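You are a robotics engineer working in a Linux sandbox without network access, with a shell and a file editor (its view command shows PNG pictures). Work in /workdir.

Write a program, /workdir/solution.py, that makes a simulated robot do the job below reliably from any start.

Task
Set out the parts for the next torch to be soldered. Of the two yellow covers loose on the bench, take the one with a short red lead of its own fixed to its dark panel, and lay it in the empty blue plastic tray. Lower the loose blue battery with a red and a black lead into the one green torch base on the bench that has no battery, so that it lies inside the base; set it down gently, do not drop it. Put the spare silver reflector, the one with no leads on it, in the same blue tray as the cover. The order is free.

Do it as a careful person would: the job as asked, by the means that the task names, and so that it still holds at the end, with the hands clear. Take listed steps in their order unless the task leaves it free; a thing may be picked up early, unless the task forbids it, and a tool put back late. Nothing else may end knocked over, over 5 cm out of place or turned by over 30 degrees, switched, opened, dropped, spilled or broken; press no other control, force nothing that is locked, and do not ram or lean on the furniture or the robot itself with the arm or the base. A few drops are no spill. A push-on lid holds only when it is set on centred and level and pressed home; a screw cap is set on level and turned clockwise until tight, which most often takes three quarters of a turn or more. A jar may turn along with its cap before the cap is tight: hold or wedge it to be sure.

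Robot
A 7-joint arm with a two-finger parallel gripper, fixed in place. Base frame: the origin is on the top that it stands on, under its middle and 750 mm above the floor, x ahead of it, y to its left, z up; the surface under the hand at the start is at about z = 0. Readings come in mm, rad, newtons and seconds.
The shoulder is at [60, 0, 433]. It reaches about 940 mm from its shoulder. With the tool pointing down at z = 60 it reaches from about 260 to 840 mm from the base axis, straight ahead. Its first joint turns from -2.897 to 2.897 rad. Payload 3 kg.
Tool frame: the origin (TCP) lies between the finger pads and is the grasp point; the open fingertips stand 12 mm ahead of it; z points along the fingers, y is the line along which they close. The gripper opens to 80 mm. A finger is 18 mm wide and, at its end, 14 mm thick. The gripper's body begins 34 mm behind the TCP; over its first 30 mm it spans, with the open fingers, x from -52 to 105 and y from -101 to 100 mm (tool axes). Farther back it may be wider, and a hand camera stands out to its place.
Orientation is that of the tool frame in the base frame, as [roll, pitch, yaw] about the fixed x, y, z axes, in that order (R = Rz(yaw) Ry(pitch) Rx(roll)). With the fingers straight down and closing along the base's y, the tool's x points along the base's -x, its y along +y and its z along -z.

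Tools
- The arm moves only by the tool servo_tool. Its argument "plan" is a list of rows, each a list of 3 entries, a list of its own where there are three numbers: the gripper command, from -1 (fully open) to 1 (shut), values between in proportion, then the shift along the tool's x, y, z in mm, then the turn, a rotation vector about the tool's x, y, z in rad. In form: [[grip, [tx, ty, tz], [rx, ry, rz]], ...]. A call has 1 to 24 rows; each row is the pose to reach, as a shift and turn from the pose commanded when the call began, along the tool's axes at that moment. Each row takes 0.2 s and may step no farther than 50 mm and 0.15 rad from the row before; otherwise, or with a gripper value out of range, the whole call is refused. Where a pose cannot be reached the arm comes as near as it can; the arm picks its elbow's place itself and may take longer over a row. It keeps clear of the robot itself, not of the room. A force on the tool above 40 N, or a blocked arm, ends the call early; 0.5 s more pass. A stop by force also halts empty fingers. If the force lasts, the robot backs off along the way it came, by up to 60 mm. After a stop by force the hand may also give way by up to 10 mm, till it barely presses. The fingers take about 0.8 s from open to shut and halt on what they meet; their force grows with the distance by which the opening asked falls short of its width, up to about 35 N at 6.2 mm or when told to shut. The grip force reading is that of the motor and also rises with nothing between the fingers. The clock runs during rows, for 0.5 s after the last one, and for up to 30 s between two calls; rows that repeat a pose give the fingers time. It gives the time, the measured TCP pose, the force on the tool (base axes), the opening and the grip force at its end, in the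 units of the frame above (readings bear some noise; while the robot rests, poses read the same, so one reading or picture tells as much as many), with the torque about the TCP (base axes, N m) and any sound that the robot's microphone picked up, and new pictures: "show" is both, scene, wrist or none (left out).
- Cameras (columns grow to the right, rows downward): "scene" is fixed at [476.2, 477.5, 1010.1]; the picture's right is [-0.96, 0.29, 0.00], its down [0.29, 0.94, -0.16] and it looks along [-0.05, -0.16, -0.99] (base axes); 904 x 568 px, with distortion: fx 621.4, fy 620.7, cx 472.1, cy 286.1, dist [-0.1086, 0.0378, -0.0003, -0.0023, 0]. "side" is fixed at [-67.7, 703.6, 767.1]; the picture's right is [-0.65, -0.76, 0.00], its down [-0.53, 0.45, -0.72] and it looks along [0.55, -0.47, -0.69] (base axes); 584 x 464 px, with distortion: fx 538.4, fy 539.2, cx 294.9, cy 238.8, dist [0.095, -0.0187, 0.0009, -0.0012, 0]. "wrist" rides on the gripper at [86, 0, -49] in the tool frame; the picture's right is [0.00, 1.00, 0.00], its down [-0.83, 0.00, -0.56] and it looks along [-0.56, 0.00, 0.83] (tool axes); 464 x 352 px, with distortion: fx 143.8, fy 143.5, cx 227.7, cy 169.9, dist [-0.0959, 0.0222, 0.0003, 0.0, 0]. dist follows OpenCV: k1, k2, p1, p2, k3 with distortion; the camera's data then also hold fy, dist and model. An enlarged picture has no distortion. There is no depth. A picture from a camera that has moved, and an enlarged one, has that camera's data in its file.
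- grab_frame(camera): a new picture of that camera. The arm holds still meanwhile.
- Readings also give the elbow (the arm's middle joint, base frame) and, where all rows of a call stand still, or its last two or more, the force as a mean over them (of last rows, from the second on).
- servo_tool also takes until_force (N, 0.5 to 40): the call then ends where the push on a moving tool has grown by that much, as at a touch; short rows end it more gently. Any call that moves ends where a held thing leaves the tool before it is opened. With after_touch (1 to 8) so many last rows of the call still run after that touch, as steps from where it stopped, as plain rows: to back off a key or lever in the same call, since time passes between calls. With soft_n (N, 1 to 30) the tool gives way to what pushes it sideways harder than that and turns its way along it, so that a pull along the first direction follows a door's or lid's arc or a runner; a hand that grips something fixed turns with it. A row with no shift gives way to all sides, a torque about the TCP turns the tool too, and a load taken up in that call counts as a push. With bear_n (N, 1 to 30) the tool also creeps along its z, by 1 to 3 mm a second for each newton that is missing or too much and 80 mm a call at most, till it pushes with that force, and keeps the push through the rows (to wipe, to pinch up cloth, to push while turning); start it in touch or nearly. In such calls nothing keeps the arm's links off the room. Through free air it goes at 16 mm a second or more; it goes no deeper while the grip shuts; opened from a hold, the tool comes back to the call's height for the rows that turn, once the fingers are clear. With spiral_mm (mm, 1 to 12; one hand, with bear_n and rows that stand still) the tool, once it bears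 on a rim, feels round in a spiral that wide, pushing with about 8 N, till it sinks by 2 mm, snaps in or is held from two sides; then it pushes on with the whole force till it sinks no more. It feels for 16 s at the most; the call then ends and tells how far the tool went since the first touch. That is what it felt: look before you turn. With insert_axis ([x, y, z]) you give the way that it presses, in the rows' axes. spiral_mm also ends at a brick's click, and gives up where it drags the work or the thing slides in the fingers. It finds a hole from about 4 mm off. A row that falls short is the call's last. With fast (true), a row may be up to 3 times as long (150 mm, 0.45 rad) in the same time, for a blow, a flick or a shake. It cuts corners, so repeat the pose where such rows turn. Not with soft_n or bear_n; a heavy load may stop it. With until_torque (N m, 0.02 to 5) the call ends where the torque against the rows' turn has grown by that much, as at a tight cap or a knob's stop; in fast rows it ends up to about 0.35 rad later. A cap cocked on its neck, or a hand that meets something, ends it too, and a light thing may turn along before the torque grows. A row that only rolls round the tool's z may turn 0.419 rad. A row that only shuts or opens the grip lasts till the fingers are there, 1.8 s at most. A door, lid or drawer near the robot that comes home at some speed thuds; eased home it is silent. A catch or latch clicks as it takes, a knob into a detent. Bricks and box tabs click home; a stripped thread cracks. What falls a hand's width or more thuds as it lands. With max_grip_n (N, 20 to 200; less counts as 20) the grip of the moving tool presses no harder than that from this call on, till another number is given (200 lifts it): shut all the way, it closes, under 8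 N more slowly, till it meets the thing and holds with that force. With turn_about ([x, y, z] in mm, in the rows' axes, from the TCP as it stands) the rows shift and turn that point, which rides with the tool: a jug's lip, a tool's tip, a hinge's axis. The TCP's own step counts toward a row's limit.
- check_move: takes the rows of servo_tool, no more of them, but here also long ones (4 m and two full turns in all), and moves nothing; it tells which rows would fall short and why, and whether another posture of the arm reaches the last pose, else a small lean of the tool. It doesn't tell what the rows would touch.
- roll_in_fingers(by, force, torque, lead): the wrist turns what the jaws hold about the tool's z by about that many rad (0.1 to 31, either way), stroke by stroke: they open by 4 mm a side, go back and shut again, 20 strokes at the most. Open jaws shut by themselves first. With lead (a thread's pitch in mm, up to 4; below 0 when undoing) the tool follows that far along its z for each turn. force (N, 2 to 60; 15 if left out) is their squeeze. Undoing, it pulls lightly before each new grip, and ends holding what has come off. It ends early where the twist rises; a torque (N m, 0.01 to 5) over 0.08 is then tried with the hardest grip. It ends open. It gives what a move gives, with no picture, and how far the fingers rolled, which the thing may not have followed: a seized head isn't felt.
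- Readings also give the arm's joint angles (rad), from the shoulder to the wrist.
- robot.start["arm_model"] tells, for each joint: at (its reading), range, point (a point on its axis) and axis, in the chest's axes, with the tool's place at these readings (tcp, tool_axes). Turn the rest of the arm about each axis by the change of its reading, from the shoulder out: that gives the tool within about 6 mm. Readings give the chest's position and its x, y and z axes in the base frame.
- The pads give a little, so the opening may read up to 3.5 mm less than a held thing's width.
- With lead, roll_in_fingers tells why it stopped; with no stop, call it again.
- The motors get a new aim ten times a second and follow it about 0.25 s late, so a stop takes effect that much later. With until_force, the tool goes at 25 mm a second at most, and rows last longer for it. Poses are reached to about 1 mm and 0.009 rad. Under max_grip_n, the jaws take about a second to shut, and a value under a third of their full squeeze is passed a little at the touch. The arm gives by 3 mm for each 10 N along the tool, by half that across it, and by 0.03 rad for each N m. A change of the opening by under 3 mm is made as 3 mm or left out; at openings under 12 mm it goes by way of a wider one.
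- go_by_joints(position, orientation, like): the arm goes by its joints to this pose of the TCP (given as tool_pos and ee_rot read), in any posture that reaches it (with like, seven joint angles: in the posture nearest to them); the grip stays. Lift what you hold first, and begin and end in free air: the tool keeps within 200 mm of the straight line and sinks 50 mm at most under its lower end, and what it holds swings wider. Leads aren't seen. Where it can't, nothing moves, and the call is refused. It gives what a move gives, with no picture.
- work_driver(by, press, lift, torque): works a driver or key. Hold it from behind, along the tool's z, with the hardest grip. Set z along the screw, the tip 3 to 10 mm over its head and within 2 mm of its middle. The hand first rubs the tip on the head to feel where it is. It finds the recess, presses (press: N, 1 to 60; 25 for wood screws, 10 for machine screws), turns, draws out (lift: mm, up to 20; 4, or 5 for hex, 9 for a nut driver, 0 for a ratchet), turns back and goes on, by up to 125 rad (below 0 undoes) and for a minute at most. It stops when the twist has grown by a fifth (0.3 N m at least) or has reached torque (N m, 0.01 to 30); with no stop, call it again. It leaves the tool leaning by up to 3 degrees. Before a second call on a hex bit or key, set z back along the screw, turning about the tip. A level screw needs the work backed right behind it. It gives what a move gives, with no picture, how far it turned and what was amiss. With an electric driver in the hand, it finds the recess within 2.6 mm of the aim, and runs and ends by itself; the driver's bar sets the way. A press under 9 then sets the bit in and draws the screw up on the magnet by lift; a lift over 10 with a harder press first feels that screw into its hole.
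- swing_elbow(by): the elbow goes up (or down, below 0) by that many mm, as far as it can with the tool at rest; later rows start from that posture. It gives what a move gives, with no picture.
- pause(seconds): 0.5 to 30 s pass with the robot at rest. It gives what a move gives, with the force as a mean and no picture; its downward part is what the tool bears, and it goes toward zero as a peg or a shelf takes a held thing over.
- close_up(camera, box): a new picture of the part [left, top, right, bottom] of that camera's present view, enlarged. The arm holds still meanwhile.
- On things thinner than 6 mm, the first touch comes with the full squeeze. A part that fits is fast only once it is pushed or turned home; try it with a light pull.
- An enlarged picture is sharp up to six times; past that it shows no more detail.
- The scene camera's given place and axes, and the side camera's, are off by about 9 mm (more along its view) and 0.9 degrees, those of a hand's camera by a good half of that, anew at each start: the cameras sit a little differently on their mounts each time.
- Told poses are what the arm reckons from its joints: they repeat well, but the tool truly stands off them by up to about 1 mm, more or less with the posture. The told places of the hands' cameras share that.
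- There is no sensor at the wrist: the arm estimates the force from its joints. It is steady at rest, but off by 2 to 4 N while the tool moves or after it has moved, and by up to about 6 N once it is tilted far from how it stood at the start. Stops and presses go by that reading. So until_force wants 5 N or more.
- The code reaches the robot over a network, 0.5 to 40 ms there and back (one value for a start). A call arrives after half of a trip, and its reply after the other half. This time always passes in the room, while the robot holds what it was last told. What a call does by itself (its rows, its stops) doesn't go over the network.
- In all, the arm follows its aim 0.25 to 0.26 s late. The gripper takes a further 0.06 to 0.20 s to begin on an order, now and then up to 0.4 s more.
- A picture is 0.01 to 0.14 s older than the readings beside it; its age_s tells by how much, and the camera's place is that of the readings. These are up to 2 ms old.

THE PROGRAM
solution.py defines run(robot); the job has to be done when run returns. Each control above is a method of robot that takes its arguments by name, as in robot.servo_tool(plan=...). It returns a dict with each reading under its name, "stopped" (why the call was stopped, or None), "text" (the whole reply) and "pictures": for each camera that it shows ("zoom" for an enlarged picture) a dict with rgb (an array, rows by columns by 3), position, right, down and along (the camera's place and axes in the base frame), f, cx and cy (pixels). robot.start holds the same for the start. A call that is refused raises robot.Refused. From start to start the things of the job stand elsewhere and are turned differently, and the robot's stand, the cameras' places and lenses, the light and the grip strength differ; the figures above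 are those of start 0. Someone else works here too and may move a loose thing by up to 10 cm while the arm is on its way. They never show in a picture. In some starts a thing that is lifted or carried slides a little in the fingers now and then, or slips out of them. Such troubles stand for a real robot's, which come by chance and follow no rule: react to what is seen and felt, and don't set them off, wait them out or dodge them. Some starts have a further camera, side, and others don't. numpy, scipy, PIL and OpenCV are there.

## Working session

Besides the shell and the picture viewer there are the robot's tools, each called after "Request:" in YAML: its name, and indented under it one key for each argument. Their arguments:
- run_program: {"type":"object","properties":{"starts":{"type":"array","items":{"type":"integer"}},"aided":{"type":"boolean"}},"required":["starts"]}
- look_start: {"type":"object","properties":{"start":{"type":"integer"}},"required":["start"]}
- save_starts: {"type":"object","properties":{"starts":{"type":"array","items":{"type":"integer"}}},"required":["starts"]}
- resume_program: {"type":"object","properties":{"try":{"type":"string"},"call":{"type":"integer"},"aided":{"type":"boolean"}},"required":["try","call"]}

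Start 0 reads:
t: 0.0
tool_pos: [516.7, 215.5, 323.8]
ee_rot: [-3.141, 0.0, -3.14]
ft_force: [0.0, 0.0, 0.0]
ft_torque: [0.0, 0.0, 0.0]
width: 80.0
finger_force: 0.0
joint angles: [0.435, 0.021, 0.007, 2.344, 0.0, 0.775, 0.438]
elbow: [141.0, 37.9, 746.9]
chest position: [0.2, -0.1, 433.0]
chest axes: [[1.0, 0.0, 0.0], [0.0, 1.0, 0.0], [0.0, 0.0, 1.0]]
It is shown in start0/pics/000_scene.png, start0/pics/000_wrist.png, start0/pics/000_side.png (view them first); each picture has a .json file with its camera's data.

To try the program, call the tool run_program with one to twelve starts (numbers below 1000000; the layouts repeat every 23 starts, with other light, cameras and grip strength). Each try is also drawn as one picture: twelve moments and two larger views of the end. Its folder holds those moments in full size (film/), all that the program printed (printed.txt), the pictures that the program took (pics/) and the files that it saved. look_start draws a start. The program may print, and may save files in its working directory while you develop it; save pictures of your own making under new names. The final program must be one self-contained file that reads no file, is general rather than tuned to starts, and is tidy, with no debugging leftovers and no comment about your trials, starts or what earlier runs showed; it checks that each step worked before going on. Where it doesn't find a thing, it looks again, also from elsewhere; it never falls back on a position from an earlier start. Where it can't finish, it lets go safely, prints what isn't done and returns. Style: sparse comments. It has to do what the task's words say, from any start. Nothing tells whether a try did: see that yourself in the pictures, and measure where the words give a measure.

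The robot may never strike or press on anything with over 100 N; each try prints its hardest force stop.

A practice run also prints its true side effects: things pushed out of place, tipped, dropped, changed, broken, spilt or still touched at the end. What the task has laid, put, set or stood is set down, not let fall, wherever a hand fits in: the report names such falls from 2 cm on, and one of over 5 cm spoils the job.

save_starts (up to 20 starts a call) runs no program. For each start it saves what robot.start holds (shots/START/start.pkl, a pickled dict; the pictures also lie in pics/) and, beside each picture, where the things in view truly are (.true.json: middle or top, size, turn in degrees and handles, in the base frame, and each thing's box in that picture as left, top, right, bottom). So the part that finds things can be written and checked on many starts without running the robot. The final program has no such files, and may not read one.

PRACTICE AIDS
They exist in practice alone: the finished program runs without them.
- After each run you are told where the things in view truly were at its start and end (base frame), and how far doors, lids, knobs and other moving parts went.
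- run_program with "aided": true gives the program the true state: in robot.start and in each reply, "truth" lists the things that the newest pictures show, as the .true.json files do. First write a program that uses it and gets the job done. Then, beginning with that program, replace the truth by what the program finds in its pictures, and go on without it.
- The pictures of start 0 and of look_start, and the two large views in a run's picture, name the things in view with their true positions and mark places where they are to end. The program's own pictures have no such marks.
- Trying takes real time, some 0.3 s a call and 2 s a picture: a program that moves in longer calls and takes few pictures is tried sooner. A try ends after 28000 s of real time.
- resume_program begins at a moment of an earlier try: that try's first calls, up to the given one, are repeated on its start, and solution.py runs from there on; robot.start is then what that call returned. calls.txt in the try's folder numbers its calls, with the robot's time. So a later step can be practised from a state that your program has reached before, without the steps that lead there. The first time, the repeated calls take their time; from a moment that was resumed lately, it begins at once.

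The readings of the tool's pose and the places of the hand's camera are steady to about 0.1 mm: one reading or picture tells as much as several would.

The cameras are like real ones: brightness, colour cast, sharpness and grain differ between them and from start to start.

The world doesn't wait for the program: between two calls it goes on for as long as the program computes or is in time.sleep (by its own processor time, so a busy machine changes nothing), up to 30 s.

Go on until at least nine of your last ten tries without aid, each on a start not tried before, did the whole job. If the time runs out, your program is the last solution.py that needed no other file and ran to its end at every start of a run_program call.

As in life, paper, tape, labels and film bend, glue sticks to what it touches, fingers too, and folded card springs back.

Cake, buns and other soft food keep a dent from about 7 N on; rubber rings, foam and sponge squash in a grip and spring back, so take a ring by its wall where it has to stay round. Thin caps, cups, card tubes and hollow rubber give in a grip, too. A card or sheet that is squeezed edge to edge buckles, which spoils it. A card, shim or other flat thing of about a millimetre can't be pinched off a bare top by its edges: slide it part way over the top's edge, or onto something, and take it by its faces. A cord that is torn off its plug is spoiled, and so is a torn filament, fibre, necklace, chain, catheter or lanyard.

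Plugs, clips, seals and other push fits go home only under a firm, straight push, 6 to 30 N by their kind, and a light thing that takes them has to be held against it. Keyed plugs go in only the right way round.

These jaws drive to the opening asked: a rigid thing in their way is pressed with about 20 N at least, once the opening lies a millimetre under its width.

```bash
cd /workdir; ls -laR . | head -50; cat start0/pics/*.json; nproc; free -g; python3 -V; pip list 2>/dev/null
```

```text
.:
total 16
drwxr-xr-x  4 agent agent 4096 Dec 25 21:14 .
drwxr-xr-x 22 root  root  4096 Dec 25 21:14 ..
drwxr-xr-x  2 agent agent 4096 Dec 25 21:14 pics
drwxr-xr-x  3 agent agent 4096 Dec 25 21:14 start0

./pics:
total 8
drwxr-xr-x 2 agent agent 4096 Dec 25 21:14 .
drwxr-xr-x 4 agent agent 4096 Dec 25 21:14 ..

./start0:
total 12
drwxr-xr-x 3 agent agent 4096 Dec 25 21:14 .
drwxr-xr-x 4 agent agent 4096 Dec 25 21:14 ..
drwxr-xr-x 2 agent agent 4096 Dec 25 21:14 pics

./start0/pics:
total 1488
drwxr-xr-x 2 agent agent   4096 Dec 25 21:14 .
drwxr-xr-x 3 agent agent   4096 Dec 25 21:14 ..
-rw-r--r-- 1 agent agent    276 Jan  1  1970 000_scene.json
-rw-r--r-- 1 agent agent 834817 Jan  1  1970 000_scene.png
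-rw-r--r-- 1 agent agent    274 Jan  1  1970 000_side.json
-rw-r--r-- 1 agent agent 431409 Jan  1  1970 000_side.png
-rw-r--r-- 1 agent agent    268 Jan  1  1970 000_wrist.json
-rw-r--r-- 1 agent agent 230962 Jan  1  1970 000_wrist.png
{"position": [476.2, 477.5, 1010.1], "right": [-0.9561, 0.2931, 0.0], "down": [0.2891, 0.9431, -0.1645], "along": [-0.0482, -0.1572, -0.9864], "f": 621.4, "cx": 472.1, "cy": 286.1, "fy": 620.7, "dist": [-0.1086, 0.0378, -0.0003, -0.0023, 0], "model": "radial", "age_s": 0.109}{"position": [-67.7, 703.6, 767.1], "right": [-0.6459, -0.7634, 0.0], "down": [-0.5269, 0.4457, -0.7237], "along": [0.5525, -0.4674, -0.6901], "f": 538.4, "cx": 294.9, "cy": 238.8, "fy": 539.2, "dist": [0.095, -0.0187, 0.0009, -0.0012, 0], "model": "radial", "age_s": 0.109}{"position": [430.6, 215.3, 372.7], "right": [-0.0001, 1.0, 0.0022], "down": [0.8273, -0.0011, 0.5618], "along": [0.5618, 0.0019, -0.8273], "f": 143.8, "cx": 227.7, "cy": 169.9, "fy": 143.5, "dist": [-0.0959, 0.0222, 0.0003, 0.0, 0], "model": "radial", "age_s": 0.113}2
               total        used        free      shared  buff/cache   available
Mem:               3           0           3           0           0           3
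Swap:              0           0           0
Python 3.13.15
```

View /workdir/start0/pics/000_scene.png

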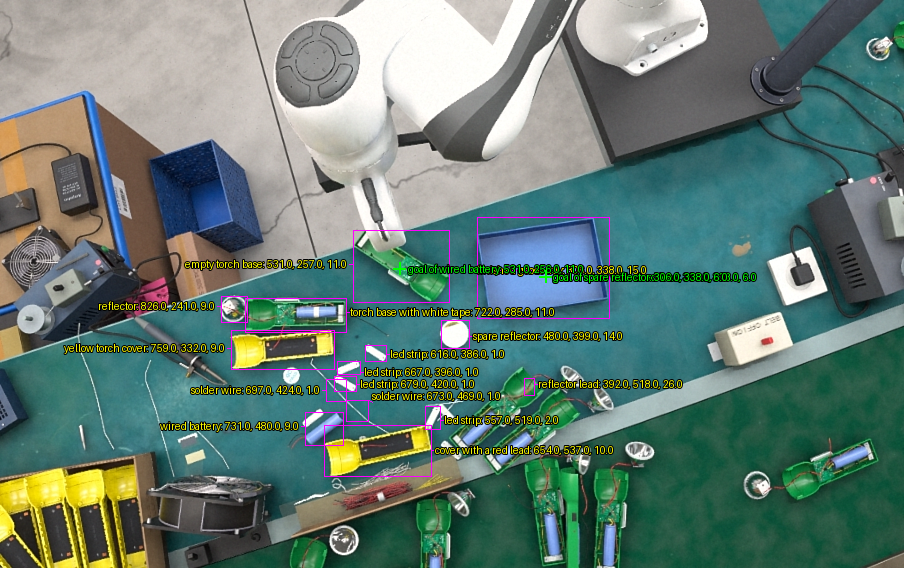

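View /workdir/start0/pics/000_wrist.png

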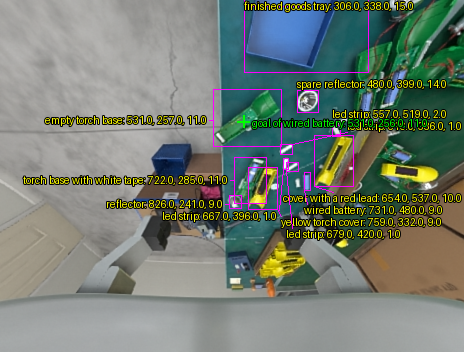

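View /workdir/start0/pics/000_side.png

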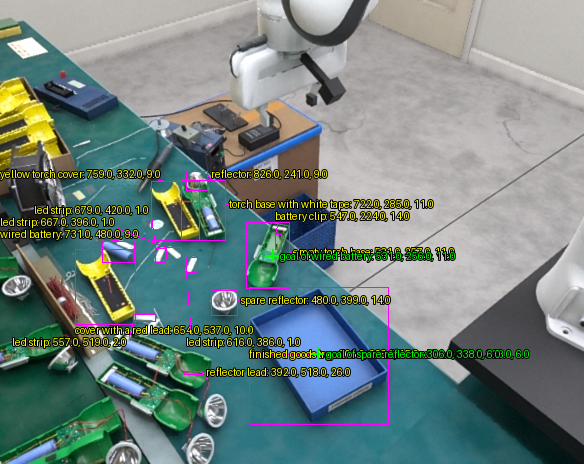

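Request:
save_starts:
  starts: [0,1,2,3,4,5,6,7,8,9,10,11,12,13,14,15,16,17,18,19]

```text
shots/0: start.pkl, pics/000_scene.true.json, pics/000_wrist.true.json, pics/000_side.true.json
shots/1: start.pkl, pics/000_scene.true.json, pics/000_wrist.true.json, pics/000_side.true.json
shots/2: start.pkl, pics/000_scene.true.json, pics/000_wrist.true.json, pics/000_side.true.json
shots/3: start.pkl, pics/000_scene.true.json, pics/000_wrist.true.json, pics/000_side.true.json
shots/4: start.pkl, pics/000_scene.true.json, pics/000_wrist.true.json, pics/000_side.true.json
shots/5: start.pkl, pics/000_scene.true.json, pics/000_wrist.true.json, pics/000_side.true.json
shots/6: start.pkl, pics/000_scene.true.json, pics/000_wrist.true.json, pics/000_side.true.json
shots/7: start.pkl, pics/000_scene.true.json, pics/000_wrist.true.json, pics/000_side.true.json
shots/8: start.pkl, pics/000_scene.true.json, pics/000_wrist.true.json, pics/000_side.true.json
shots/9: start.pkl, pics/000_scene.true.json, pics/000_wrist.true.json, pics/000_side.true.json
shots/10: start.pkl, pics/000_scene.true.json, pics/000_wrist.true.json, pics/000_side.true.json
shots/11: start.pkl, pics/000_scene.true.json, pics/000_wrist.true.json, pics/000_side.true.json
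shots/12: start.pkl, pics/000_scene.true.json, pics/000_wrist.true.json, pics/000_side.true.json
shots/13: start.pkl, pics/000_scene.true.json, pics/000_wrist.true.json, pics/000_side.true.json
shots/14: start.pkl, pics/000_scene.true.json, pics/000_wrist.true.json, pics/000_side.true.json
shots/15: start.pkl, pics/000_scene.true.json, pics/000_wrist.true.json, pics/000_side.true.json
shots/16: start.pkl, pics/000_scene.true.json, pics/000_wrist.true.json, pics/000_side.true.json
shots/17: start.pkl, pics/000_scene.true.json, pics/000_wrist.true.json, pics/000_side.true.json
shots/18: start.pkl, pics/000_scene.true.json, pics/000_wrist.true.json, pics/000_side.true.json
shots/19: start.pkl, pics/000_scene.true.json, pics/000_wrist.true.json, pics/000_side.true.json
```

```bash
cd /workdir; ls -R shots | head -40; ls pics | head; python3 -c "
import cv2, scipy, numpy, PIL; print(cv2.__version__, scipy.__version__, numpy.__version__, PIL.__version__)
try:
    import sklearn; print('sk')
except Exception as e: print(e)
try:
    import matplotlib; print('mpl')
except Exception as e: print(e)
try:
    import torch; print('torch')
except Exception as e: print(e)
"; which gcc g++ cc
```

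```text
shots:
0
1
10
11
12
13
14
15
16
17
18
19
2
3
4
5
6
7
8
9

shots/0:
pics
start.pkl

shots/0/pics:
000_scene.json
000_scene.png
000_scene.true.json
000_side.json
000_side.png
000_side.true.json
000_wrist.json
000_wrist.png
000_wrist.true.json

shots/1:
pics
start.pkl
4.12.0 1.16.1 2.3.5 12.3.0
No module named 'sklearn'
No module named 'matplotlib'
No module named 'torch'which: no gcc in (/usr/local/sbin:/usr/local/bin:/usr/sbin:/usr/bin:/sbin:/bin)
which: no g++ in (/usr/local/sbin:/usr/local/bin:/usr/sbin:/usr/bin:/sbin:/bin)
which: no cc in (/usr/local/sbin:/usr/local/bin:/usr/sbin:/usr/bin:/sbin:/bin)
```

```bash
cd /workdir; cat shots/0/pics/000_scene.true.json; echo; python3 -c "
import pickle
d=pickle.load(open('shots/0/start.pkl','rb'))
for k,v in d.items():
    if k=='pictures':
        for c,p in v.items(): print(c,{a:(b.shape if hasattr(b,'shape') and b.ndim>1 else b) for a,b in p.items()})
    else: print(k,repr(v))
"
```

```text
{"time_s": 0.0, "things": [{"name": "cover with a red lead", "centre": [654.0, 537.0, 10.0], "size": [166.0, 54.0, 26.0], "yaw": -5.0, "tilt": 175, "foot_top_z": [-10.0, 30.0], "box": [324, 425, 431, 476]}, {"name": "finished goods tray", "centre": [306.0, 338.0, 15.0], "size": [140.0, 200.0, 30.0], "yaw": -99.0, "tilt": 0, "foot_top_z": [0.0, 30.0], "box": [477, 217, 609, 318]}, {"name": "wired battery", "centre": [731.0, 480.0, 9.0], "size": [65.0, 18.0, 18.0], "yaw": 19.0, "tilt": 11, "foot_top_z": [-2.0, 20.0], "box": [305, 412, 343, 445]}, {"name": "empty torch base", "centre": [531.0, 257.0, 11.0], "size": [166.0, 54.0, 29.0], "yaw": 128.0, "tilt": 5, "foot_top_z": [-12.0, 33.0], "box": [353, 230, 449, 302]}, {"name": "spare reflector", "centre": [480.0, 399.0, 14.0], "size": [46.0, 46.0, 28.0], "yaw": -159.0, "tilt": 0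, "foot_top_z": [0.0, 28.0], "box": [441, 320, 469, 348]}, {"name": "battery clip", "centre": [547.0, 224.0, 14.0], "moves": "slides", "axis": [-0.79, -0.61, -0.06], "now": -0.0, "shut_open": [0.0, 2.0]}, {"name": "torch base with white tape", "centre": [722.0, 285.0, 11.0], "size": [166.0, 54.0, 30.0], "yaw": -17.0, "tilt": 4, "foot_top_z": [-9.0, 31.0], "box": [245, 298, 346, 332]}, {"name": "led strip", "centre": [616.0, 386.0, 1.0], "size": [38.0, 11.0, 2.0], "yaw": -50.0, "tilt": 0, "foot_top_z": [0.0, 2.0], "box": [365, 345, 386, 361]}, {"name": "led strip", "centre": [667.0, 396.0, 1.0], "size": [38.0, 11.0, 2.0], "yaw": 5.0, "tilt": 0, "foot_top_z": [0.0, 2.0], "box": [337, 361, 360, 374]}, {"name": "yellow torch cover", "centre": [759.0, 332.0, 9.0], "size": [166.0, 54.0, 26.0], "yaw": -12.0, "tilt": 176, "foot_top_z": [-9.0, 28.0], "box": [231, 330, 334, 369]}, {"name": "led strip", "centre": [679.0, 420.0, 1.0], "size": [38.0, 11.0, 2.0], "yaw": -47.0, "tilt": 0, "foot_top_z": [0.0, 2.0], "box": [334, 376, 356, 391]}, {"name": "solder wire", "centre": [697.0, 424.0, 1.0], "moves": "turns", "axis": [-0.9, -0.44, 0.0], "pivot": [686.0, 446.0, 1.0], "now": -0.0, "shut_open": [0.0, 360.0], "box": [326, 379, 346, 401]}, {"name": "solder wire", "centre": [673.0, 469.0, 1.0], "size": [29.0, 47.0, 2.0], "yaw": 0.0, "tilt": 0, "foot_top_z": [0.0, 2.0], "box": [346, 400, 368, 421]}, {"name": "reflector", "centre": [826.0, 241.0, 9.0], "moves": "turns", "axis": [1.0, 0.0, 0.0], "pivot": [819.0, 247.0, 30.0], "now": 0.0, "shut_open": [0.0, 360.0], "box": [221, 296, 247, 322]}, {"name": "reflector lead", "centre": [392.0, 518.0, 26.0], "moves": "turns", "axis": [-0.65, 0.76, 0.0], "pivot": [403.0, 528.0, 25.0], "now": -0.0, "shut_open": [0.0, 360.0], "box": [524, 378, 534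, 395]}, {"name": "led strip", "centre": [557.0, 519.0, 2.0], "size": [38.0, 11.0, 2.0], "yaw": -134.0, "tilt": 3, "foot_top_z": [0.0, 4.0], "box": [425, 406, 440, 429]}]}
stopped None
text 't: 0.0\ntool_pos: [516.7, 215.5, 323.8]\nee_rot: [-3.141, 0.0, -3.14]\nft_force: [0.0, 0.0, 0.0]\nft_torque: [0.0, 0.0, 0.0]\nwidth: 80.0\nfinger_force: 0.0\njoint angles: [0.435, 0.021, 0.007, 2.344, 0.0, 0.775, 0.438]\nelbow: [141.0, 37.9, 746.9]\nchest position: [0.2, -0.1, 433.0]\nchest axes: [[1.0, 0.0, 0.0], [0.0, 1.0, 0.0], [0.0, 0.0, 1.0]]'
t 0.0
tool_pos [516.7, 215.5, 323.8]
ee_rot [-3.141, 0.0, -3.14]
ft_force [0.0, 0.0, 0.0]
ft_torque [0.0, 0.0, 0.0]
width 80.0
finger_force 0.0
joint angles [0.435, 0.021, 0.007, 2.344, 0.0, 0.775, 0.438]
elbow [141.0, 37.9, 746.9]
chest position [0.2, -0.1, 433.0]
chest axes [[1.0, 0.0, 0.0], [0.0, 1.0, 0.0], [0.0, 0.0, 1.0]]
scene {'position': array([ 476.2,  477.5, 1010.1]), 'right': array([-0.9561,  0.2931,  0.    ]), 'down': array([ 0.2891,  0.9431, -0.1645]), 'along': array([-0.0482, -0.1572, -0.9864]), 'f': 621.4, 'cx': 472.1, 'cy': 286.1, 'fy': 620.7, 'dist': array([-0.1086,  0.0378, -0.0003, -0.0023,  0.    ]), 'model': 'radial', 'age_s': 0.109, 'rgb': (568, 904, 3)}
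wrist {'position': array([430.6, 215.3, 372.7]), 'right': array([-1.0e-04,  1.0e+00,  2.2e-03]), 'down': array([ 0.8273, -0.0011,  0.5618]), 'along': array([ 0.5618,  0.0019, -0.8273]), 'f': 143.8, 'cx': 227.7, 'cy': 169.9, 'fy': 143.5, 'dist': array([-0.0959,  0.0222,  0.0003,  0.    ,  0.    ]), 'model': 'radial', 'age_s': 0.113, 'rgb': (352, 464, 3)}
side {'position': array([-67.7, 703.6, 767.1]), 'right': array([-0.6459, -0.7634,  0.    ]), 'down': array([-0.5269,  0.4457, -0.7237]), 'along': array([ 0.5525, -0.4674, -0.6901]), 'f': 538.4, 'cx': 294.9, 'cy': 238.8, 'fy': 539.2, 'dist': array([ 0.095 , -0.0187,  0.0009, -0.0012,  0.    ]), 'model': 'radial', 'age_s': 0.109, 'rgb': (464, 584, 3)}
arm_model {'at': [0.43371, 0.02164, 0.00698, 2.34415, 0.00087, 0.77545, 0.43895], 'range': [[-2.86234, 2.86234], [-1.72788, 1.72788], [-2.86234, 2.86234], [0.10472, 3.03687], [-2.86234, 2.86234], [-0.57596, 3.12414], [-3.64774, 2.07694]], 'point': [[60.0, 0.0, 0.0], [60.0, 0.0, 0.0], [66.2, 2.9, 316.0], [140.8, 38.1, 314.2], [437.3, 177.9, 97.8], [437.3, 177.9, 97.8], [516.9, 215.5, -9.2]], 'axis': [[0.0, 0.0, 1.0], [-0.4203, 0.9074, 0.0], [0.0197, 0.0091, 0.9998], [-0.4266, 0.9044, 0.0002], [0.6333, 0.2988, -0.7139], [-0.4261, 0.9047, 0.0007], [-0.0001, 0.0007, -1.0]], 'slides': [False, False, False, False, False, False, False], 'tcp': [516.9, 215.6, -109.2], 'tool_axes': [[-1.0, -0.0012, 0.0001], [-0.0012, 1.0, 0.0007], [-0.0001, 0.0007, -1.0]]}
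```

View /workdir/shots/0/pics/000_scene.png

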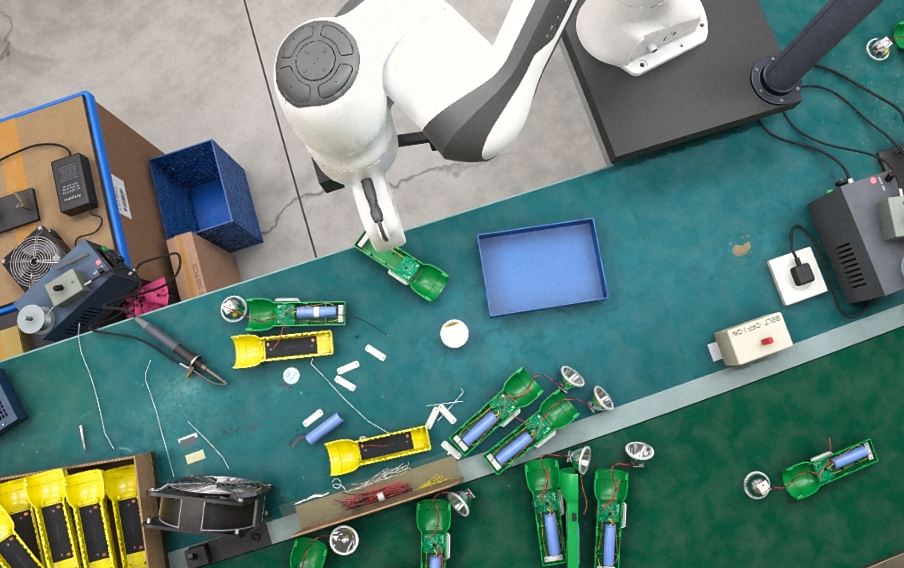

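Request:
save_starts:
  starts: [20,21,22,23,24,25,26,27,28,29,30,31,32,33,34,35,36,37,38,39]

```text
shots/20: start.pkl, pics/000_scene.true.json, pics/000_wrist.true.json, pics/000_side.true.json
shots/21: start.pkl, pics/000_scene.true.json, pics/000_wrist.true.json, pics/000_side.true.json
shots/22: start.pkl, pics/000_scene.true.json, pics/000_wrist.true.json, pics/000_side.true.json
shots/23: start.pkl, pics/000_scene.true.json, pics/000_wrist.true.json, pics/000_side.true.json
shots/24: start.pkl, pics/000_scene.true.json, pics/000_wrist.true.json, pics/000_side.true.json
shots/25: start.pkl, pics/000_scene.true.json, pics/000_wrist.true.json, pics/000_side.true.json
shots/26: start.pkl, pics/000_scene.true.json, pics/000_wrist.true.json, pics/000_side.true.json
shots/27: start.pkl, pics/000_scene.true.json, pics/000_wrist.true.json, pics/000_side.true.json
shots/28: start.pkl, pics/000_scene.true.json, pics/000_wrist.true.json, pics/000_side.true.json
shots/29: start.pkl, pics/000_scene.true.json, pics/000_wrist.true.json, pics/000_side.true.json
shots/30: start.pkl, pics/000_scene.true.json, pics/000_wrist.true.json, pics/000_side.true.json
shots/31: start.pkl, pics/000_scene.true.json, pics/000_wrist.true.json, pics/000_side.true.json
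shots/32: start.pkl, pics/000_scene.true.json, pics/000_wrist.true.json, pics/000_side.true.json
shots/33: start.pkl, pics/000_scene.true.json, pics/000_wrist.true.json, pics/000_side.true.json
shots/34: start.pkl, pics/000_scene.true.json, pics/000_wrist.true.json, pics/000_side.true.json
shots/35: start.pkl, pics/000_scene.true.json, pics/000_wrist.true.json, pics/000_side.true.json
shots/36: start.pkl, pics/000_scene.true.json, pics/000_wrist.true.json, pics/000_side.true.json
shots/37: start.pkl, pics/000_scene.true.json, pics/000_wrist.true.json, pics/000_side.true.json
shots/38: start.pkl, pics/000_scene.true.json, pics/000_wrist.true.json, pics/000_side.true.json
shots/39: start.pkl, pics/000_scene.true.json, pics/000_wrist.true.json, pics/000_side.true.json
```

```bash
cd /workdir; mkdir -p dev; cat > dev/summ.py <<'E'
import json,pickle,glob,os,numpy as np
for s in sorted(int(x) for x in os.listdir('shots')):
    d=pickle.load(open(f'shots/{s}/start.pkl','rb'))
    th={}
    for f in glob.glob(f'shots/{s}/pics/*.true.json'):
        for t in json.load(open(f))['things']:
            th[t['name']]=t
    def g(n):
        t=th.get(n)
        return '-' if t is None else '%4d,%4d,%2d y%4d t%3d'%(*t['centre'],t['yaw'],t['tilt'])
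    print(s,len(d['pictures']),np.round(d['tool_pos']).astype(int),'|'.join(g(n) for n in ['cover with a red lead','yellow torch cover','finished goods tray','wired battery','empty torch base','spare reflector']))
E
python3 dev/summ.py
python3 - <<'E'
import cv2,numpy as np
ims=[cv2.imread(f'/workdir/shots/{s}/pics/000_scene.png') for s in range(1,7)]
print([i.shape for i in ims])
ims=[cv2.resize(i,(904,568)) for i in ims]
cv2.imwrite('/workdir/dev/m.png',np.vstack([np.hstack(ims[i:i+2]) for i in (0,2,4)]))
E
```

```text
0 3 [517 216 324]  654, 537,10 y  -5 t175| 759, 332, 9 y -12 t176| 306, 338,15 y -99 t  0| 731, 480, 9 y  19 t 11| 531, 257,11 y 128 t  5| 480, 399,14 y-159 t  0
1 3 [514 223 253]  654, 537,10 y  -5 t175| 759, 332, 9 y -12 t176| 300, 289,15 y-163 t  0| 731, 480, 9 y  19 t 11| 519, 255,11 y -28 t  4| 518, 404,14 y-178 t  0
2 3 [312 400 258]  704, 537,10 y  -5 t175|-| 267, 449,15 y-169 t  0| 781, 480, 9 y  19 t 11| 598, 376,11 y  94 t  4| 516, 380,14 y-149 t  0
3 3 [220 433 277]  654, 487,10 y  -5 t175|-| 188, 314,15 y-103 t  0| 731, 430, 9 y  19 t 11| 520, 294,11 y 124 t  4| 393, 320,14 y-160 t  0
4 3 [435 353 331]  654, 587,10 y  -5 t175|-| 200, 358,15 y  91 t  0| 731, 530, 9 y  19 t 11| 460, 443,11 y-178 t  4| 440, 308,14 y -76 t  0
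5 3 [559 -26 252]  754, 437,10 y  -5 t175|-| 315, 223,15 y  66 t  0| 831, 380, 9 y  19 t 11| 645, 254,11 y -89 t  4| 528, 276,14 y-117 t  0
6 3 [246 394 298]  654, 537,10 y  -5 t175|-| 249, 285,15 y  13 t  0| 731, 480, 9 y  19 t 11| 541, 267,11 y-104 t  4| 388, 258,14 y  76 t  0
7 3 [ 92 512 305]  654, 487,10 y  -5 t175|-| 201, 342,15 y -59 t  0| 731, 430, 9 y  19 t 11| 552, 277,11 y  -1 t  4| 397, 333,14 y-179 t  0
8 3 [486 278 306]  704, 487,10 y  -5 t175|-| 288, 286,15 y 162 t  0| 781, 430, 9 y  19 t 11| 559, 330,11 y  91 t  4| 564, 189,14 y-138 t  0
9 3 [ 308 -300  266]  487,-704,10 y -96 t175|-| 232,-231,15 y   8 t  0| 430,-781, 9 y -71 t 11| 369,-490,11 y  98 t  4| 198,-578,14 y -32 t  0
10 3 [476  95 281]  654, 487,10 y  -5 t175| 759, 282, 9 y -12 t176| 205, 344,15 y -99 t  0| 731, 430, 9 y  19 t 11| 551, 253,11 y  89 t  4| 475, 256,14 y -39 t  0
11 3 [468 127 330]  654, 537,10 y  -5 t175|-| 223, 271,15 y  72 t  0| 731, 480, 9 y  19 t 11| 537, 302,11 y-114 t  4| 415, 259,14 y 159 t  0
12 3 [158 514 290]  654, 587,10 y  -5 t175|-| 171, 391,15 y-105 t  0| 731, 530, 9 y  19 t 11| 535, 311,11 y -85 t  4| 460, 453,14 y -87 t  0
13 3 [457  14 342]  654, 537,10 y  -5 t175|-| 193, 309,15 y-125 t  0| 731, 480, 9 y  19 t 11| 480, 407,11 y 173 t  4| 415, 321,14 y 109 t  0
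14 3 [485  -7 324]  704, 487,10 y  -5 t175|-| 229, 295,15 y -95 t  0| 781, 430, 9 y  19 t 11| 582, 229,11 y   1 t  4| 521, 357,14 y-172 t  0
15 3 [ 41 393 259]  654, 587,10 y  -5 t175|-| 264, 394,15 y  26 t  0| 731, 530, 9 y  19 t 11| 550, 328,11 y 121 t  4| 506, 457,14 y  -1 t  0
16 3 [482 -52 286]  654, 487,10 y  -5 t175|-| 224, 309,15 y 160 t  0| 731, 430, 9 y  19 t 11| 478, 195,11 y-153 t  4| 481, 349,14 y -32 t  0
17 3 [223 441 308]  704, 537,10 y  -5 t175|-| 249, 328,15 y-146 t  0| 781, 480, 9 y  19 t 11| 602, 327,11 y  -1 t  4| 419, 355,14 y 105 t  0
18 3 [546 120 254]  654, 537,10 y  -5 t175| 759, 332, 9 y -12 t176| 217, 314,15 y-116 t  0| 731, 480, 9 y  19 t 11| 531, 344,11 y 102 t  4| 388, 361,14 y -13 t  0
19 3 [375 308 268]  654, 587,10 y  -5 t175|-| 223, 478,15 y-172 t  0| 731, 530, 9 y  19 t 11| 552, 377,11 y  -1 t  4| 503, 449,14 y-171 t  0
20 3 [218 390 247]  654, 537,10 y  -5 t175|-| 306, 258,15 y -89 t  0| 731, 480, 9 y  19 t 11| 521, 338,11 y  97 t  4| 348, 376,14 y -12 t  0
21 3 [454 171 246]  807,-119,10 y -50 t175|-| 364,  64,15 y  88 t  0| 821,-212, 9 y -26 t 11| 543,-216,11 y  65 t  4| 535, -93,14 y-132 t  0
22 3 [247 417 276]  654, 537,10 y  -5 t175|-| 223, 299,15 y -67 t  0| 731, 480, 9 y  19 t 11| 463, 397,11 y 171 t  4| 420, 269,14 y-119 t  0
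23 3 [362 324 259]  654, 537,10 y  -5 t175|-| 306, 338,15 y -99 t  0| 731, 480, 9 y  19 t 11| 531, 257,11 y 128 t  5| 480, 399,14 y-159 t  0
24 3 [149 413 278]  654, 537,10 y  -5 t175|-| 300, 289,15 y-163 t  0| 731, 480, 9 y  19 t 11| 519, 255,11 y -28 t  4| 518, 404,14 y-178 t  0
25 3 [ 80 520 292]  704, 537,10 y  -5 t175|-| 267, 449,15 y-169 t  0| 781, 480, 9 y  19 t 11| 598, 376,11 y  94 t  4| 516, 380,14 y-149 t  0
26 3 [236 431 275]  654, 487,10 y  -5 t175|-| 188, 314,15 y-103 t  0| 731, 430, 9 y  19 t 11| 520, 294,11 y 124 t  4| 393, 320,14 y-160 t  0
27 3 [487  58 316]  654, 587,10 y  -5 t175|-| 200, 358,15 y  91 t  0| 731, 530, 9 y  19 t 11| 460, 443,11 y-178 t  4| 440, 308,14 y -76 t  0
28 3 [289 390 294]  754, 437,10 y  -5 t175|-| 315, 223,15 y  66 t  0| 831, 380, 9 y  19 t 11| 645, 254,11 y -89 t  4| 528, 276,14 y-117 t  0
29 3 [198 416 296]  654, 537,10 y  -5 t175|-| 249, 285,15 y  13 t  0| 731, 480, 9 y  19 t 11| 541, 267,11 y-104 t  4| 388, 258,14 y  76 t  0
30 3 [362 343 257]  654, 487,10 y  -5 t175|-| 201, 342,15 y -59 t  0| 731, 430, 9 y  19 t 11| 552, 277,11 y  -1 t  4| 397, 333,14 y-179 t  0
31 3 [510 231 251]  704, 487,10 y  -5 t175|-| 288, 286,15 y 162 t  0| 781, 430, 9 y  19 t 11| 559, 330,11 y  91 t  4| 564, 189,14 y-138 t  0
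32 3 [ 527 -188  242]  487,-704,10 y -95 t175|-| 232,-231,15 y   8 t  0| 430,-781, 9 y -71 t 11| 369,-490,11 y  98 t  4| 198,-578,14 y -32 t  0
33 3 [352 363 274]  654, 487,10 y  -5 t175|-| 205, 344,15 y -99 t  0| 731, 430, 9 y  19 t 11| 551, 253,11 y  89 t  4| 475, 256,14 y -39 t  0
34 3 [516 217 243]  654, 537,10 y  -5 t175| 759, 332, 9 y -12 t176| 223, 271,15 y  72 t  0| 731, 480, 9 y  19 t 11| 537, 302,11 y-114 t  4| 415, 259,14 y 159 t  0
35 3 [512 228 262]  654, 587,10 y  -5 t175| 759, 382, 9 y -12 t176| 171, 391,15 y-105 t  0| 731, 530, 9 y  19 t 11| 535, 311,11 y -85 t  4| 460, 453,14 y -87 t  0
36 3 [484  29 309]  654, 537,10 y  -5 t175|-| 193, 309,15 y-125 t  0| 731, 480, 9 y  19 t 11| 480, 407,11 y 173 t  4| 415, 321,14 y 109 t  0
37 3 [252 460 256]  704, 487,10 y  -5 t175|-| 229, 295,15 y -95 t  0| 781, 430, 9 y  19 t 11| 582, 229,11 y   1 t  4| 521, 357,14 y-172 t  0
38 3 [192 410 270]  654, 587,10 y  -5 t175|-| 264, 394,15 y  26 t  0| 731, 530, 9 y  19 t 11| 550, 328,11 y 121 t  4| 506, 457,14 y  -1 t  0
39 3 [441  56 337]  654, 487,10 y  -5 t175|-| 224, 309,15 y 160 t  0| 731, 430, 9 y  19 t 11| 478, 195,11 y-153 t  4| 481, 349,14 y -32 t  0
[(568, 904, 3), (568, 904, 3), (568, 904, 3), (568, 904, 3), (568, 904, 3), (568, 904, 3)]
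```

View /workdir/dev/m.png

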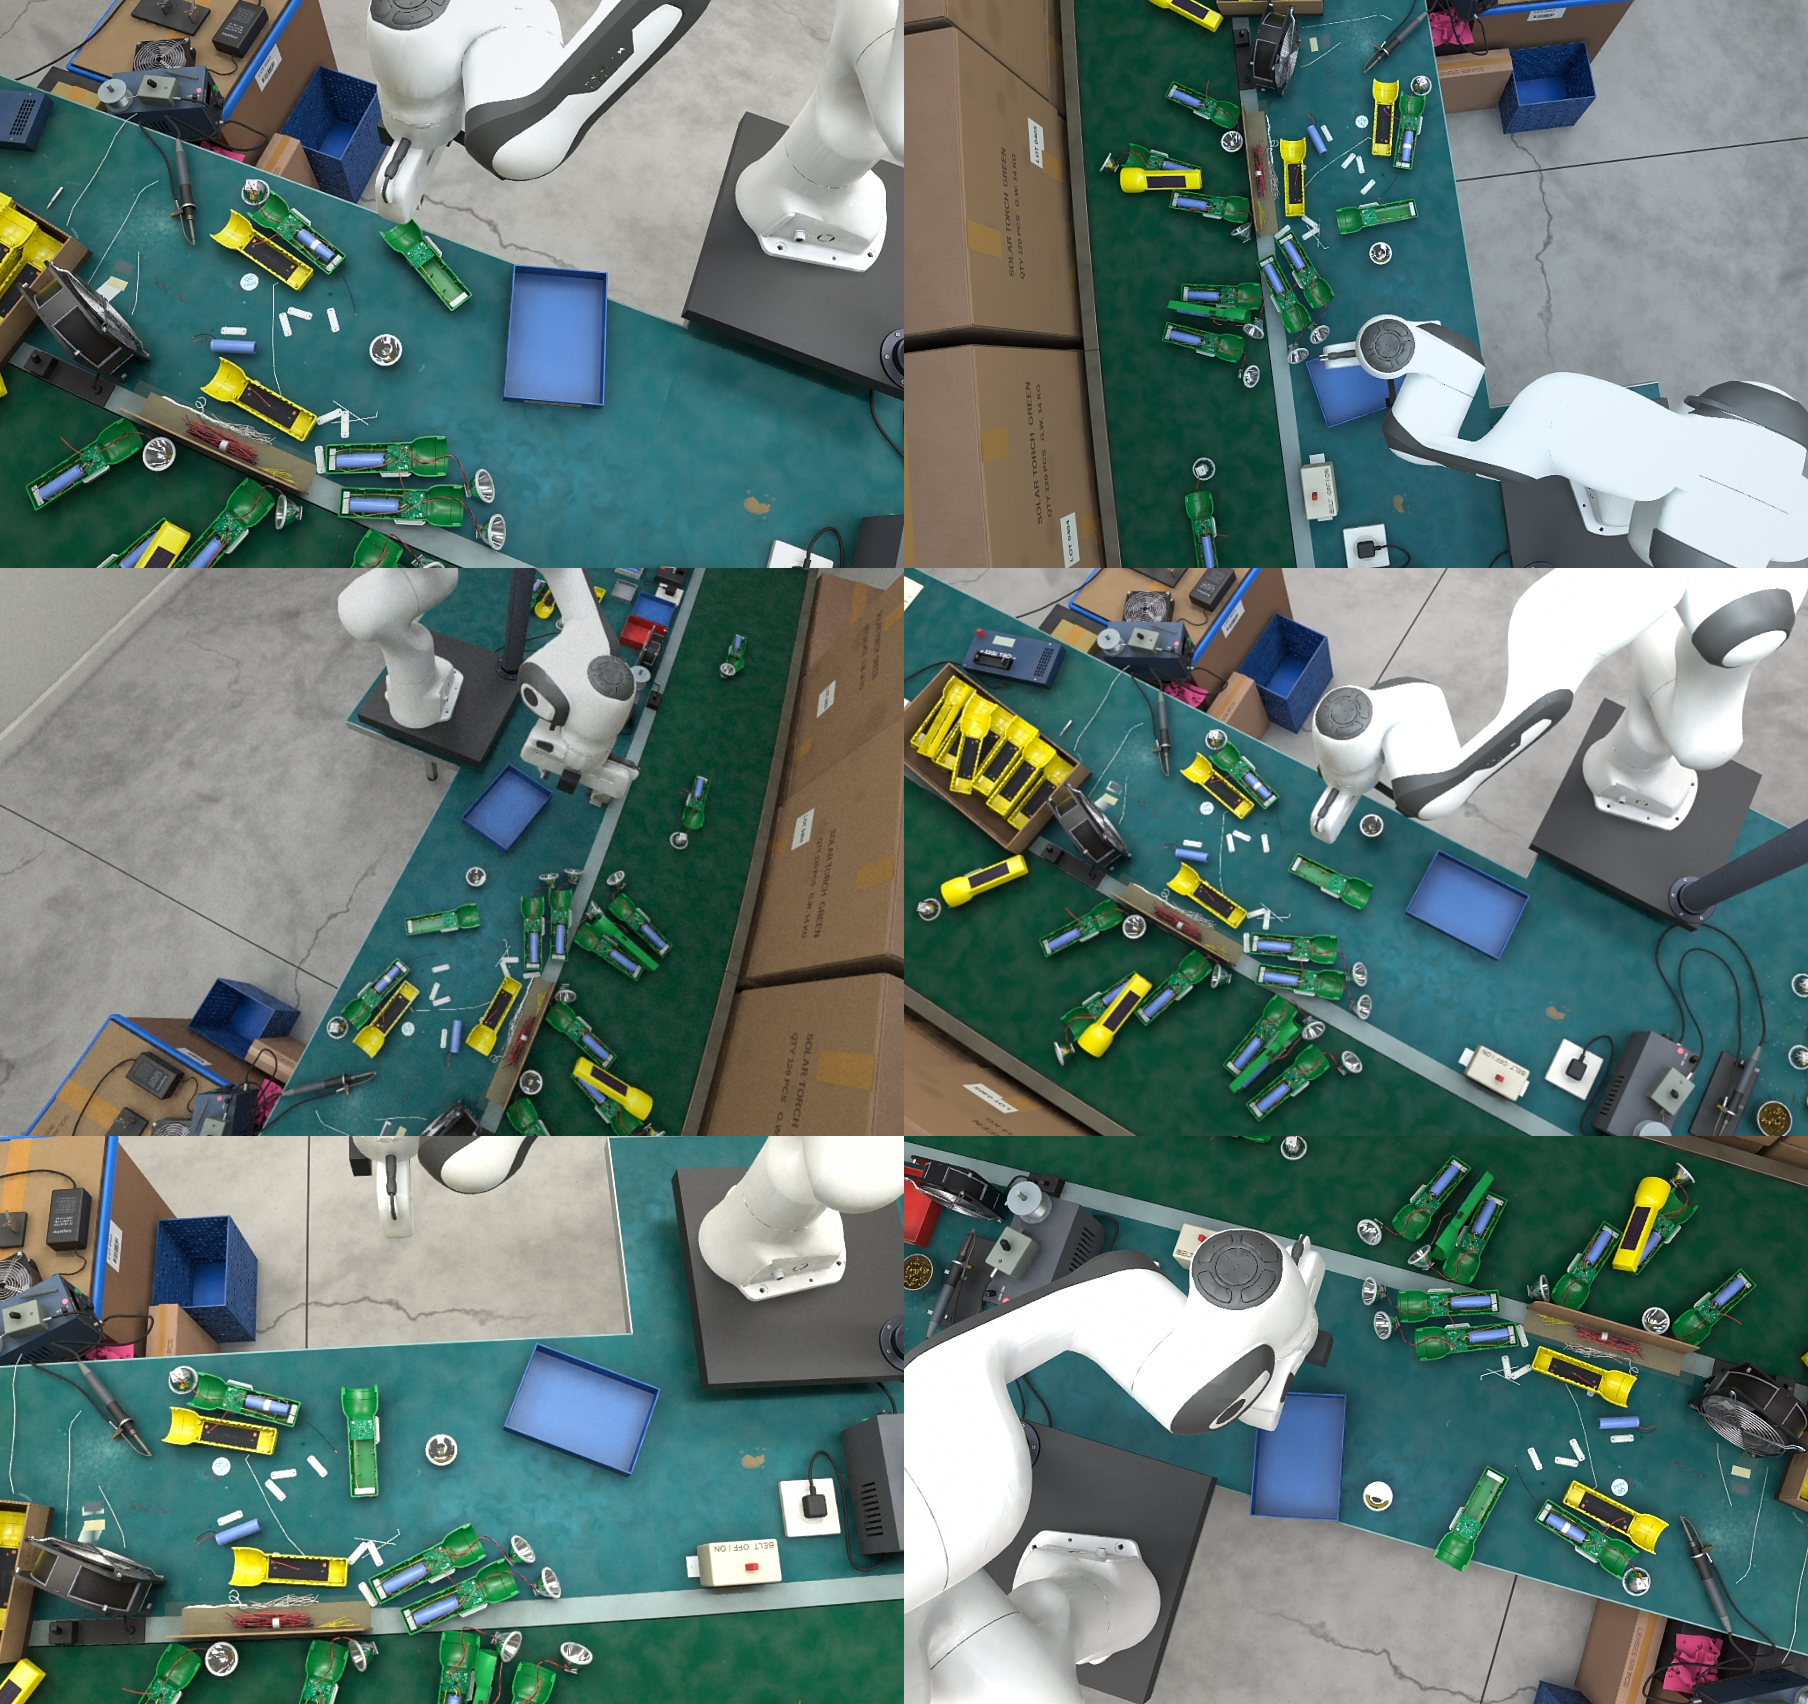

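```bash
cd /workdir; python3 - <<'E'
import cv2,numpy as np,json
ims=[cv2.imread(f'/workdir/shots/{s}/pics/000_scene.png') for s in (9,21,16,12,19,32)]
ims=[cv2.resize(i,(904,568)) for i in ims]
cv2.imwrite('/workdir/dev/m.png',np.vstack([np.hstack(ims[i:i+2]) for i in (0,2,4)]))
for s in range(0,40):
    o=[]
    for c in ('scene','side','wrist'):
        j=json.load(open(f'/workdir/shots/{s}/pics/000_{c}.json'))
        o.append('%s f%d a%.2f'%(np.round(j['position']).astype(int),j['f'],j['along'][2]))
    print(s,*o, cv2.imread(f'/workdir/shots/{s}/pics/000_wrist.png').shape)
E
```

```text
0 [ 476  478 1010] f621 a-0.99 [-68 704 767] f538 a-0.69 [431 215 373] f143 a-0.83 (352, 464, 3)
1 [306 598 989] f696 a-0.93 [-229  592  665] f563 a-0.58 [428 223 302] f143 a-0.83 (352, 464, 3)
2 [ 293  404 1383] f675 a-0.99 [948  78 800] f582 a-0.74 [226 400 306] f143 a-0.83 (352, 464, 3)
3 [ 689  431 1001] f439 a-0.93 [1364  497  900] f615 a-0.63 [134 432 326] f143 a-0.83 (352, 464, 3)
4 [ 206  657 1383] f716 a-0.96 [770 796 886] f406 a-0.82 [349 353 380] f143 a-0.83 (352, 464, 3)
5 [ 497  483 1050] f716 a-0.97 [1059  640  737] f417 a-0.71 [473 -26 301] f143 a-0.83 (352, 464, 3)
6 [ 410  260 1052] f650 a-0.99 [ 831 -176  736] f479 a-0.66 [160 394 347] f143 a-0.83 (352, 464, 3)
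7 [ 348  622 1006] f678 a-0.93 [926 196 857] f465 a-0.80 [  6 512 353] f143 a-0.83 (352, 464, 3)
8 [ 594  464 1032] f485 a-0.97 [115 846 809] f486 a-0.72 [400 278 354] f143 a-0.83 (352, 464, 3)
9 [ -13 -529 1023] f624 a-0.94 [799 149 693] f482 a-0.57 [ 222 -300  314] f143 a-0.83 (352, 464, 3)
10 [ 318  481 1048] f662 a-0.97 [919 639 802] f405 a-0.77 [390  95 330] f143 a-0.83 (352, 464, 3)
11 [ 168  418 1043] f716 a-0.96 [821 906 731] f451 a-0.68 [382 127 379] f143 a-0.83 (352, 464, 3)
12 [ 617  428 1051] f435 a-0.96 [1082  172  703] f543 a-0.63 [ 72 514 339] f143 a-0.83 (352, 464, 3)
13 [ 646  536 1028] f446 a-0.94 [-209  813  650] f491 a-0.52 [371  14 391] f143 a-0.83 (352, 464, 3)
14 [ 354  232 1103] f424 a-1.00 [858 590 921] f383 a-0.85 [399  -7 372] f143 a-0.83 (352, 464, 3)
15 [ 660  443 1017] f474 a-0.96 [ 790 -143  753] f510 a-0.67 [-45 393 308] f143 a-0.83 (352, 464, 3)
16 [ 558  420 1065] f469 a-0.97 [-64 863 669] f489 a-0.56 [396 -53 335] f143 a-0.83 (352, 464, 3)
17 [ 585  353 1058] f481 a-0.98 [ 669 -341  649] f455 a-0.54 [138 440 357] f143 a-0.83 (352, 464, 3)
18 [703 506 991] f440 a-0.93 [232 895 852] f478 a-0.75 [461 121 302] f143 a-0.83 (352, 464, 3)
19 [ 276  542 1029] f716 a-0.98 [-227  765  660] f593 a-0.59 [291 308 314] f143 a-0.83 (352, 464, 3)
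20 [ 289  269 1029] f438 a-0.99 [ 578 -275  769] f482 a-0.68 [132 390 296] f143 a-0.83 (352, 464, 3)
21 [ 442 -116 1062] f649 a-1.00 [ 957 -579  717] f459 a-0.68 [368 171 295] f143 a-0.83 (352, 464, 3)
22 [ 462  338 1064] f468 a-1.00 [1018  112  762] f561 a-0.70 [162 417 325] f143 a-0.83 (352, 464, 3)
23 [ 406  419 1031] f716 a-0.99 [ 322 -370  639] f591 a-0.55 [276 324 307] f143 a-0.83 (352, 464, 3)
24 [ 449  456 1030] f655 a-0.99 [1040  -99  589] f557 a-0.50 [ 63 413 327] f143 a-0.83 (352, 464, 3)
25 [640 204 997] f662 a-0.92 [946 844 717] f436 a-0.70 [ -6 520 340] f143 a-0.83 (352, 464, 3)
26 [ 695  246 1000] f538 a-0.93 [1080  551  666] f430 a-0.64 [150 431 323] f143 a-0.83 (352, 464, 3)
27 [ 186  394 1072] f530 a-0.98 [654 912 845] f460 a-0.79 [401  58 365] f143 a-0.83 (352, 464, 3)
28 [ 785  336 1011] f452 a-0.94 [1086 -487  923] f623 a-0.62 [203 390 342] f143 a-0.83 (352, 464, 3)
29 [ 558  201 1030] f716 a-0.96 [1027  661  708] f421 a-0.68 [112 416 345] f143 a-0.83 (352, 464, 3)
30 [ 498  594 1008] f607 a-0.95 [918  22 806] f579 a-0.74 [276 342 306] f143 a-0.83 (352, 464, 3)
31 [673 541 999] f480 a-0.94 [-45 925 600] f501 a-0.49 [424 231 300] f143 a-0.83 (352, 464, 3)
32 [ 461 -510 1074] f539 a-0.98 [  329 -1126   750] f440 a-0.70 [ 442 -188  291] f143 a-0.83 (352, 464, 3)
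33 [549 613 994] f563 a-0.93 [ 770 -329  636] f501 a-0.54 [266 363 324] f143 a-0.83 (352, 464, 3)
34 [ 272  375 1066] f703 a-0.99 [ 490 1076 1184] f623 a-0.81 [430 216 292] f143 a-0.83 (352, 464, 3)
35 [ 381  472 1432] f716 a-1.00 [ 77 985 785] f464 a-0.67 [426 228 310] f143 a-0.83 (352, 464, 3)
36 [ 435  492 1074] f606 a-0.98 [957 685 781] f396 a-0.74 [398  29 357] f143 a-0.83 (352, 464, 3)
37 [ 726  265 1023] f518 a-0.94 [ 542 -408  706] f621 a-0.60 [166 460 304] f143 a-0.83 (352, 464, 3)
38 [ 499  260 1031] f696 a-0.99 [1186  778 1039] f586 a-0.74 [106 410 320] f143 a-0.83 (352, 464, 3)
39 [ 717  370 1004] f458 a-0.93 [-287  669  606] f569 a-0.52 [355  56 386] f143 a-0.83 (352, 464, 3)
```

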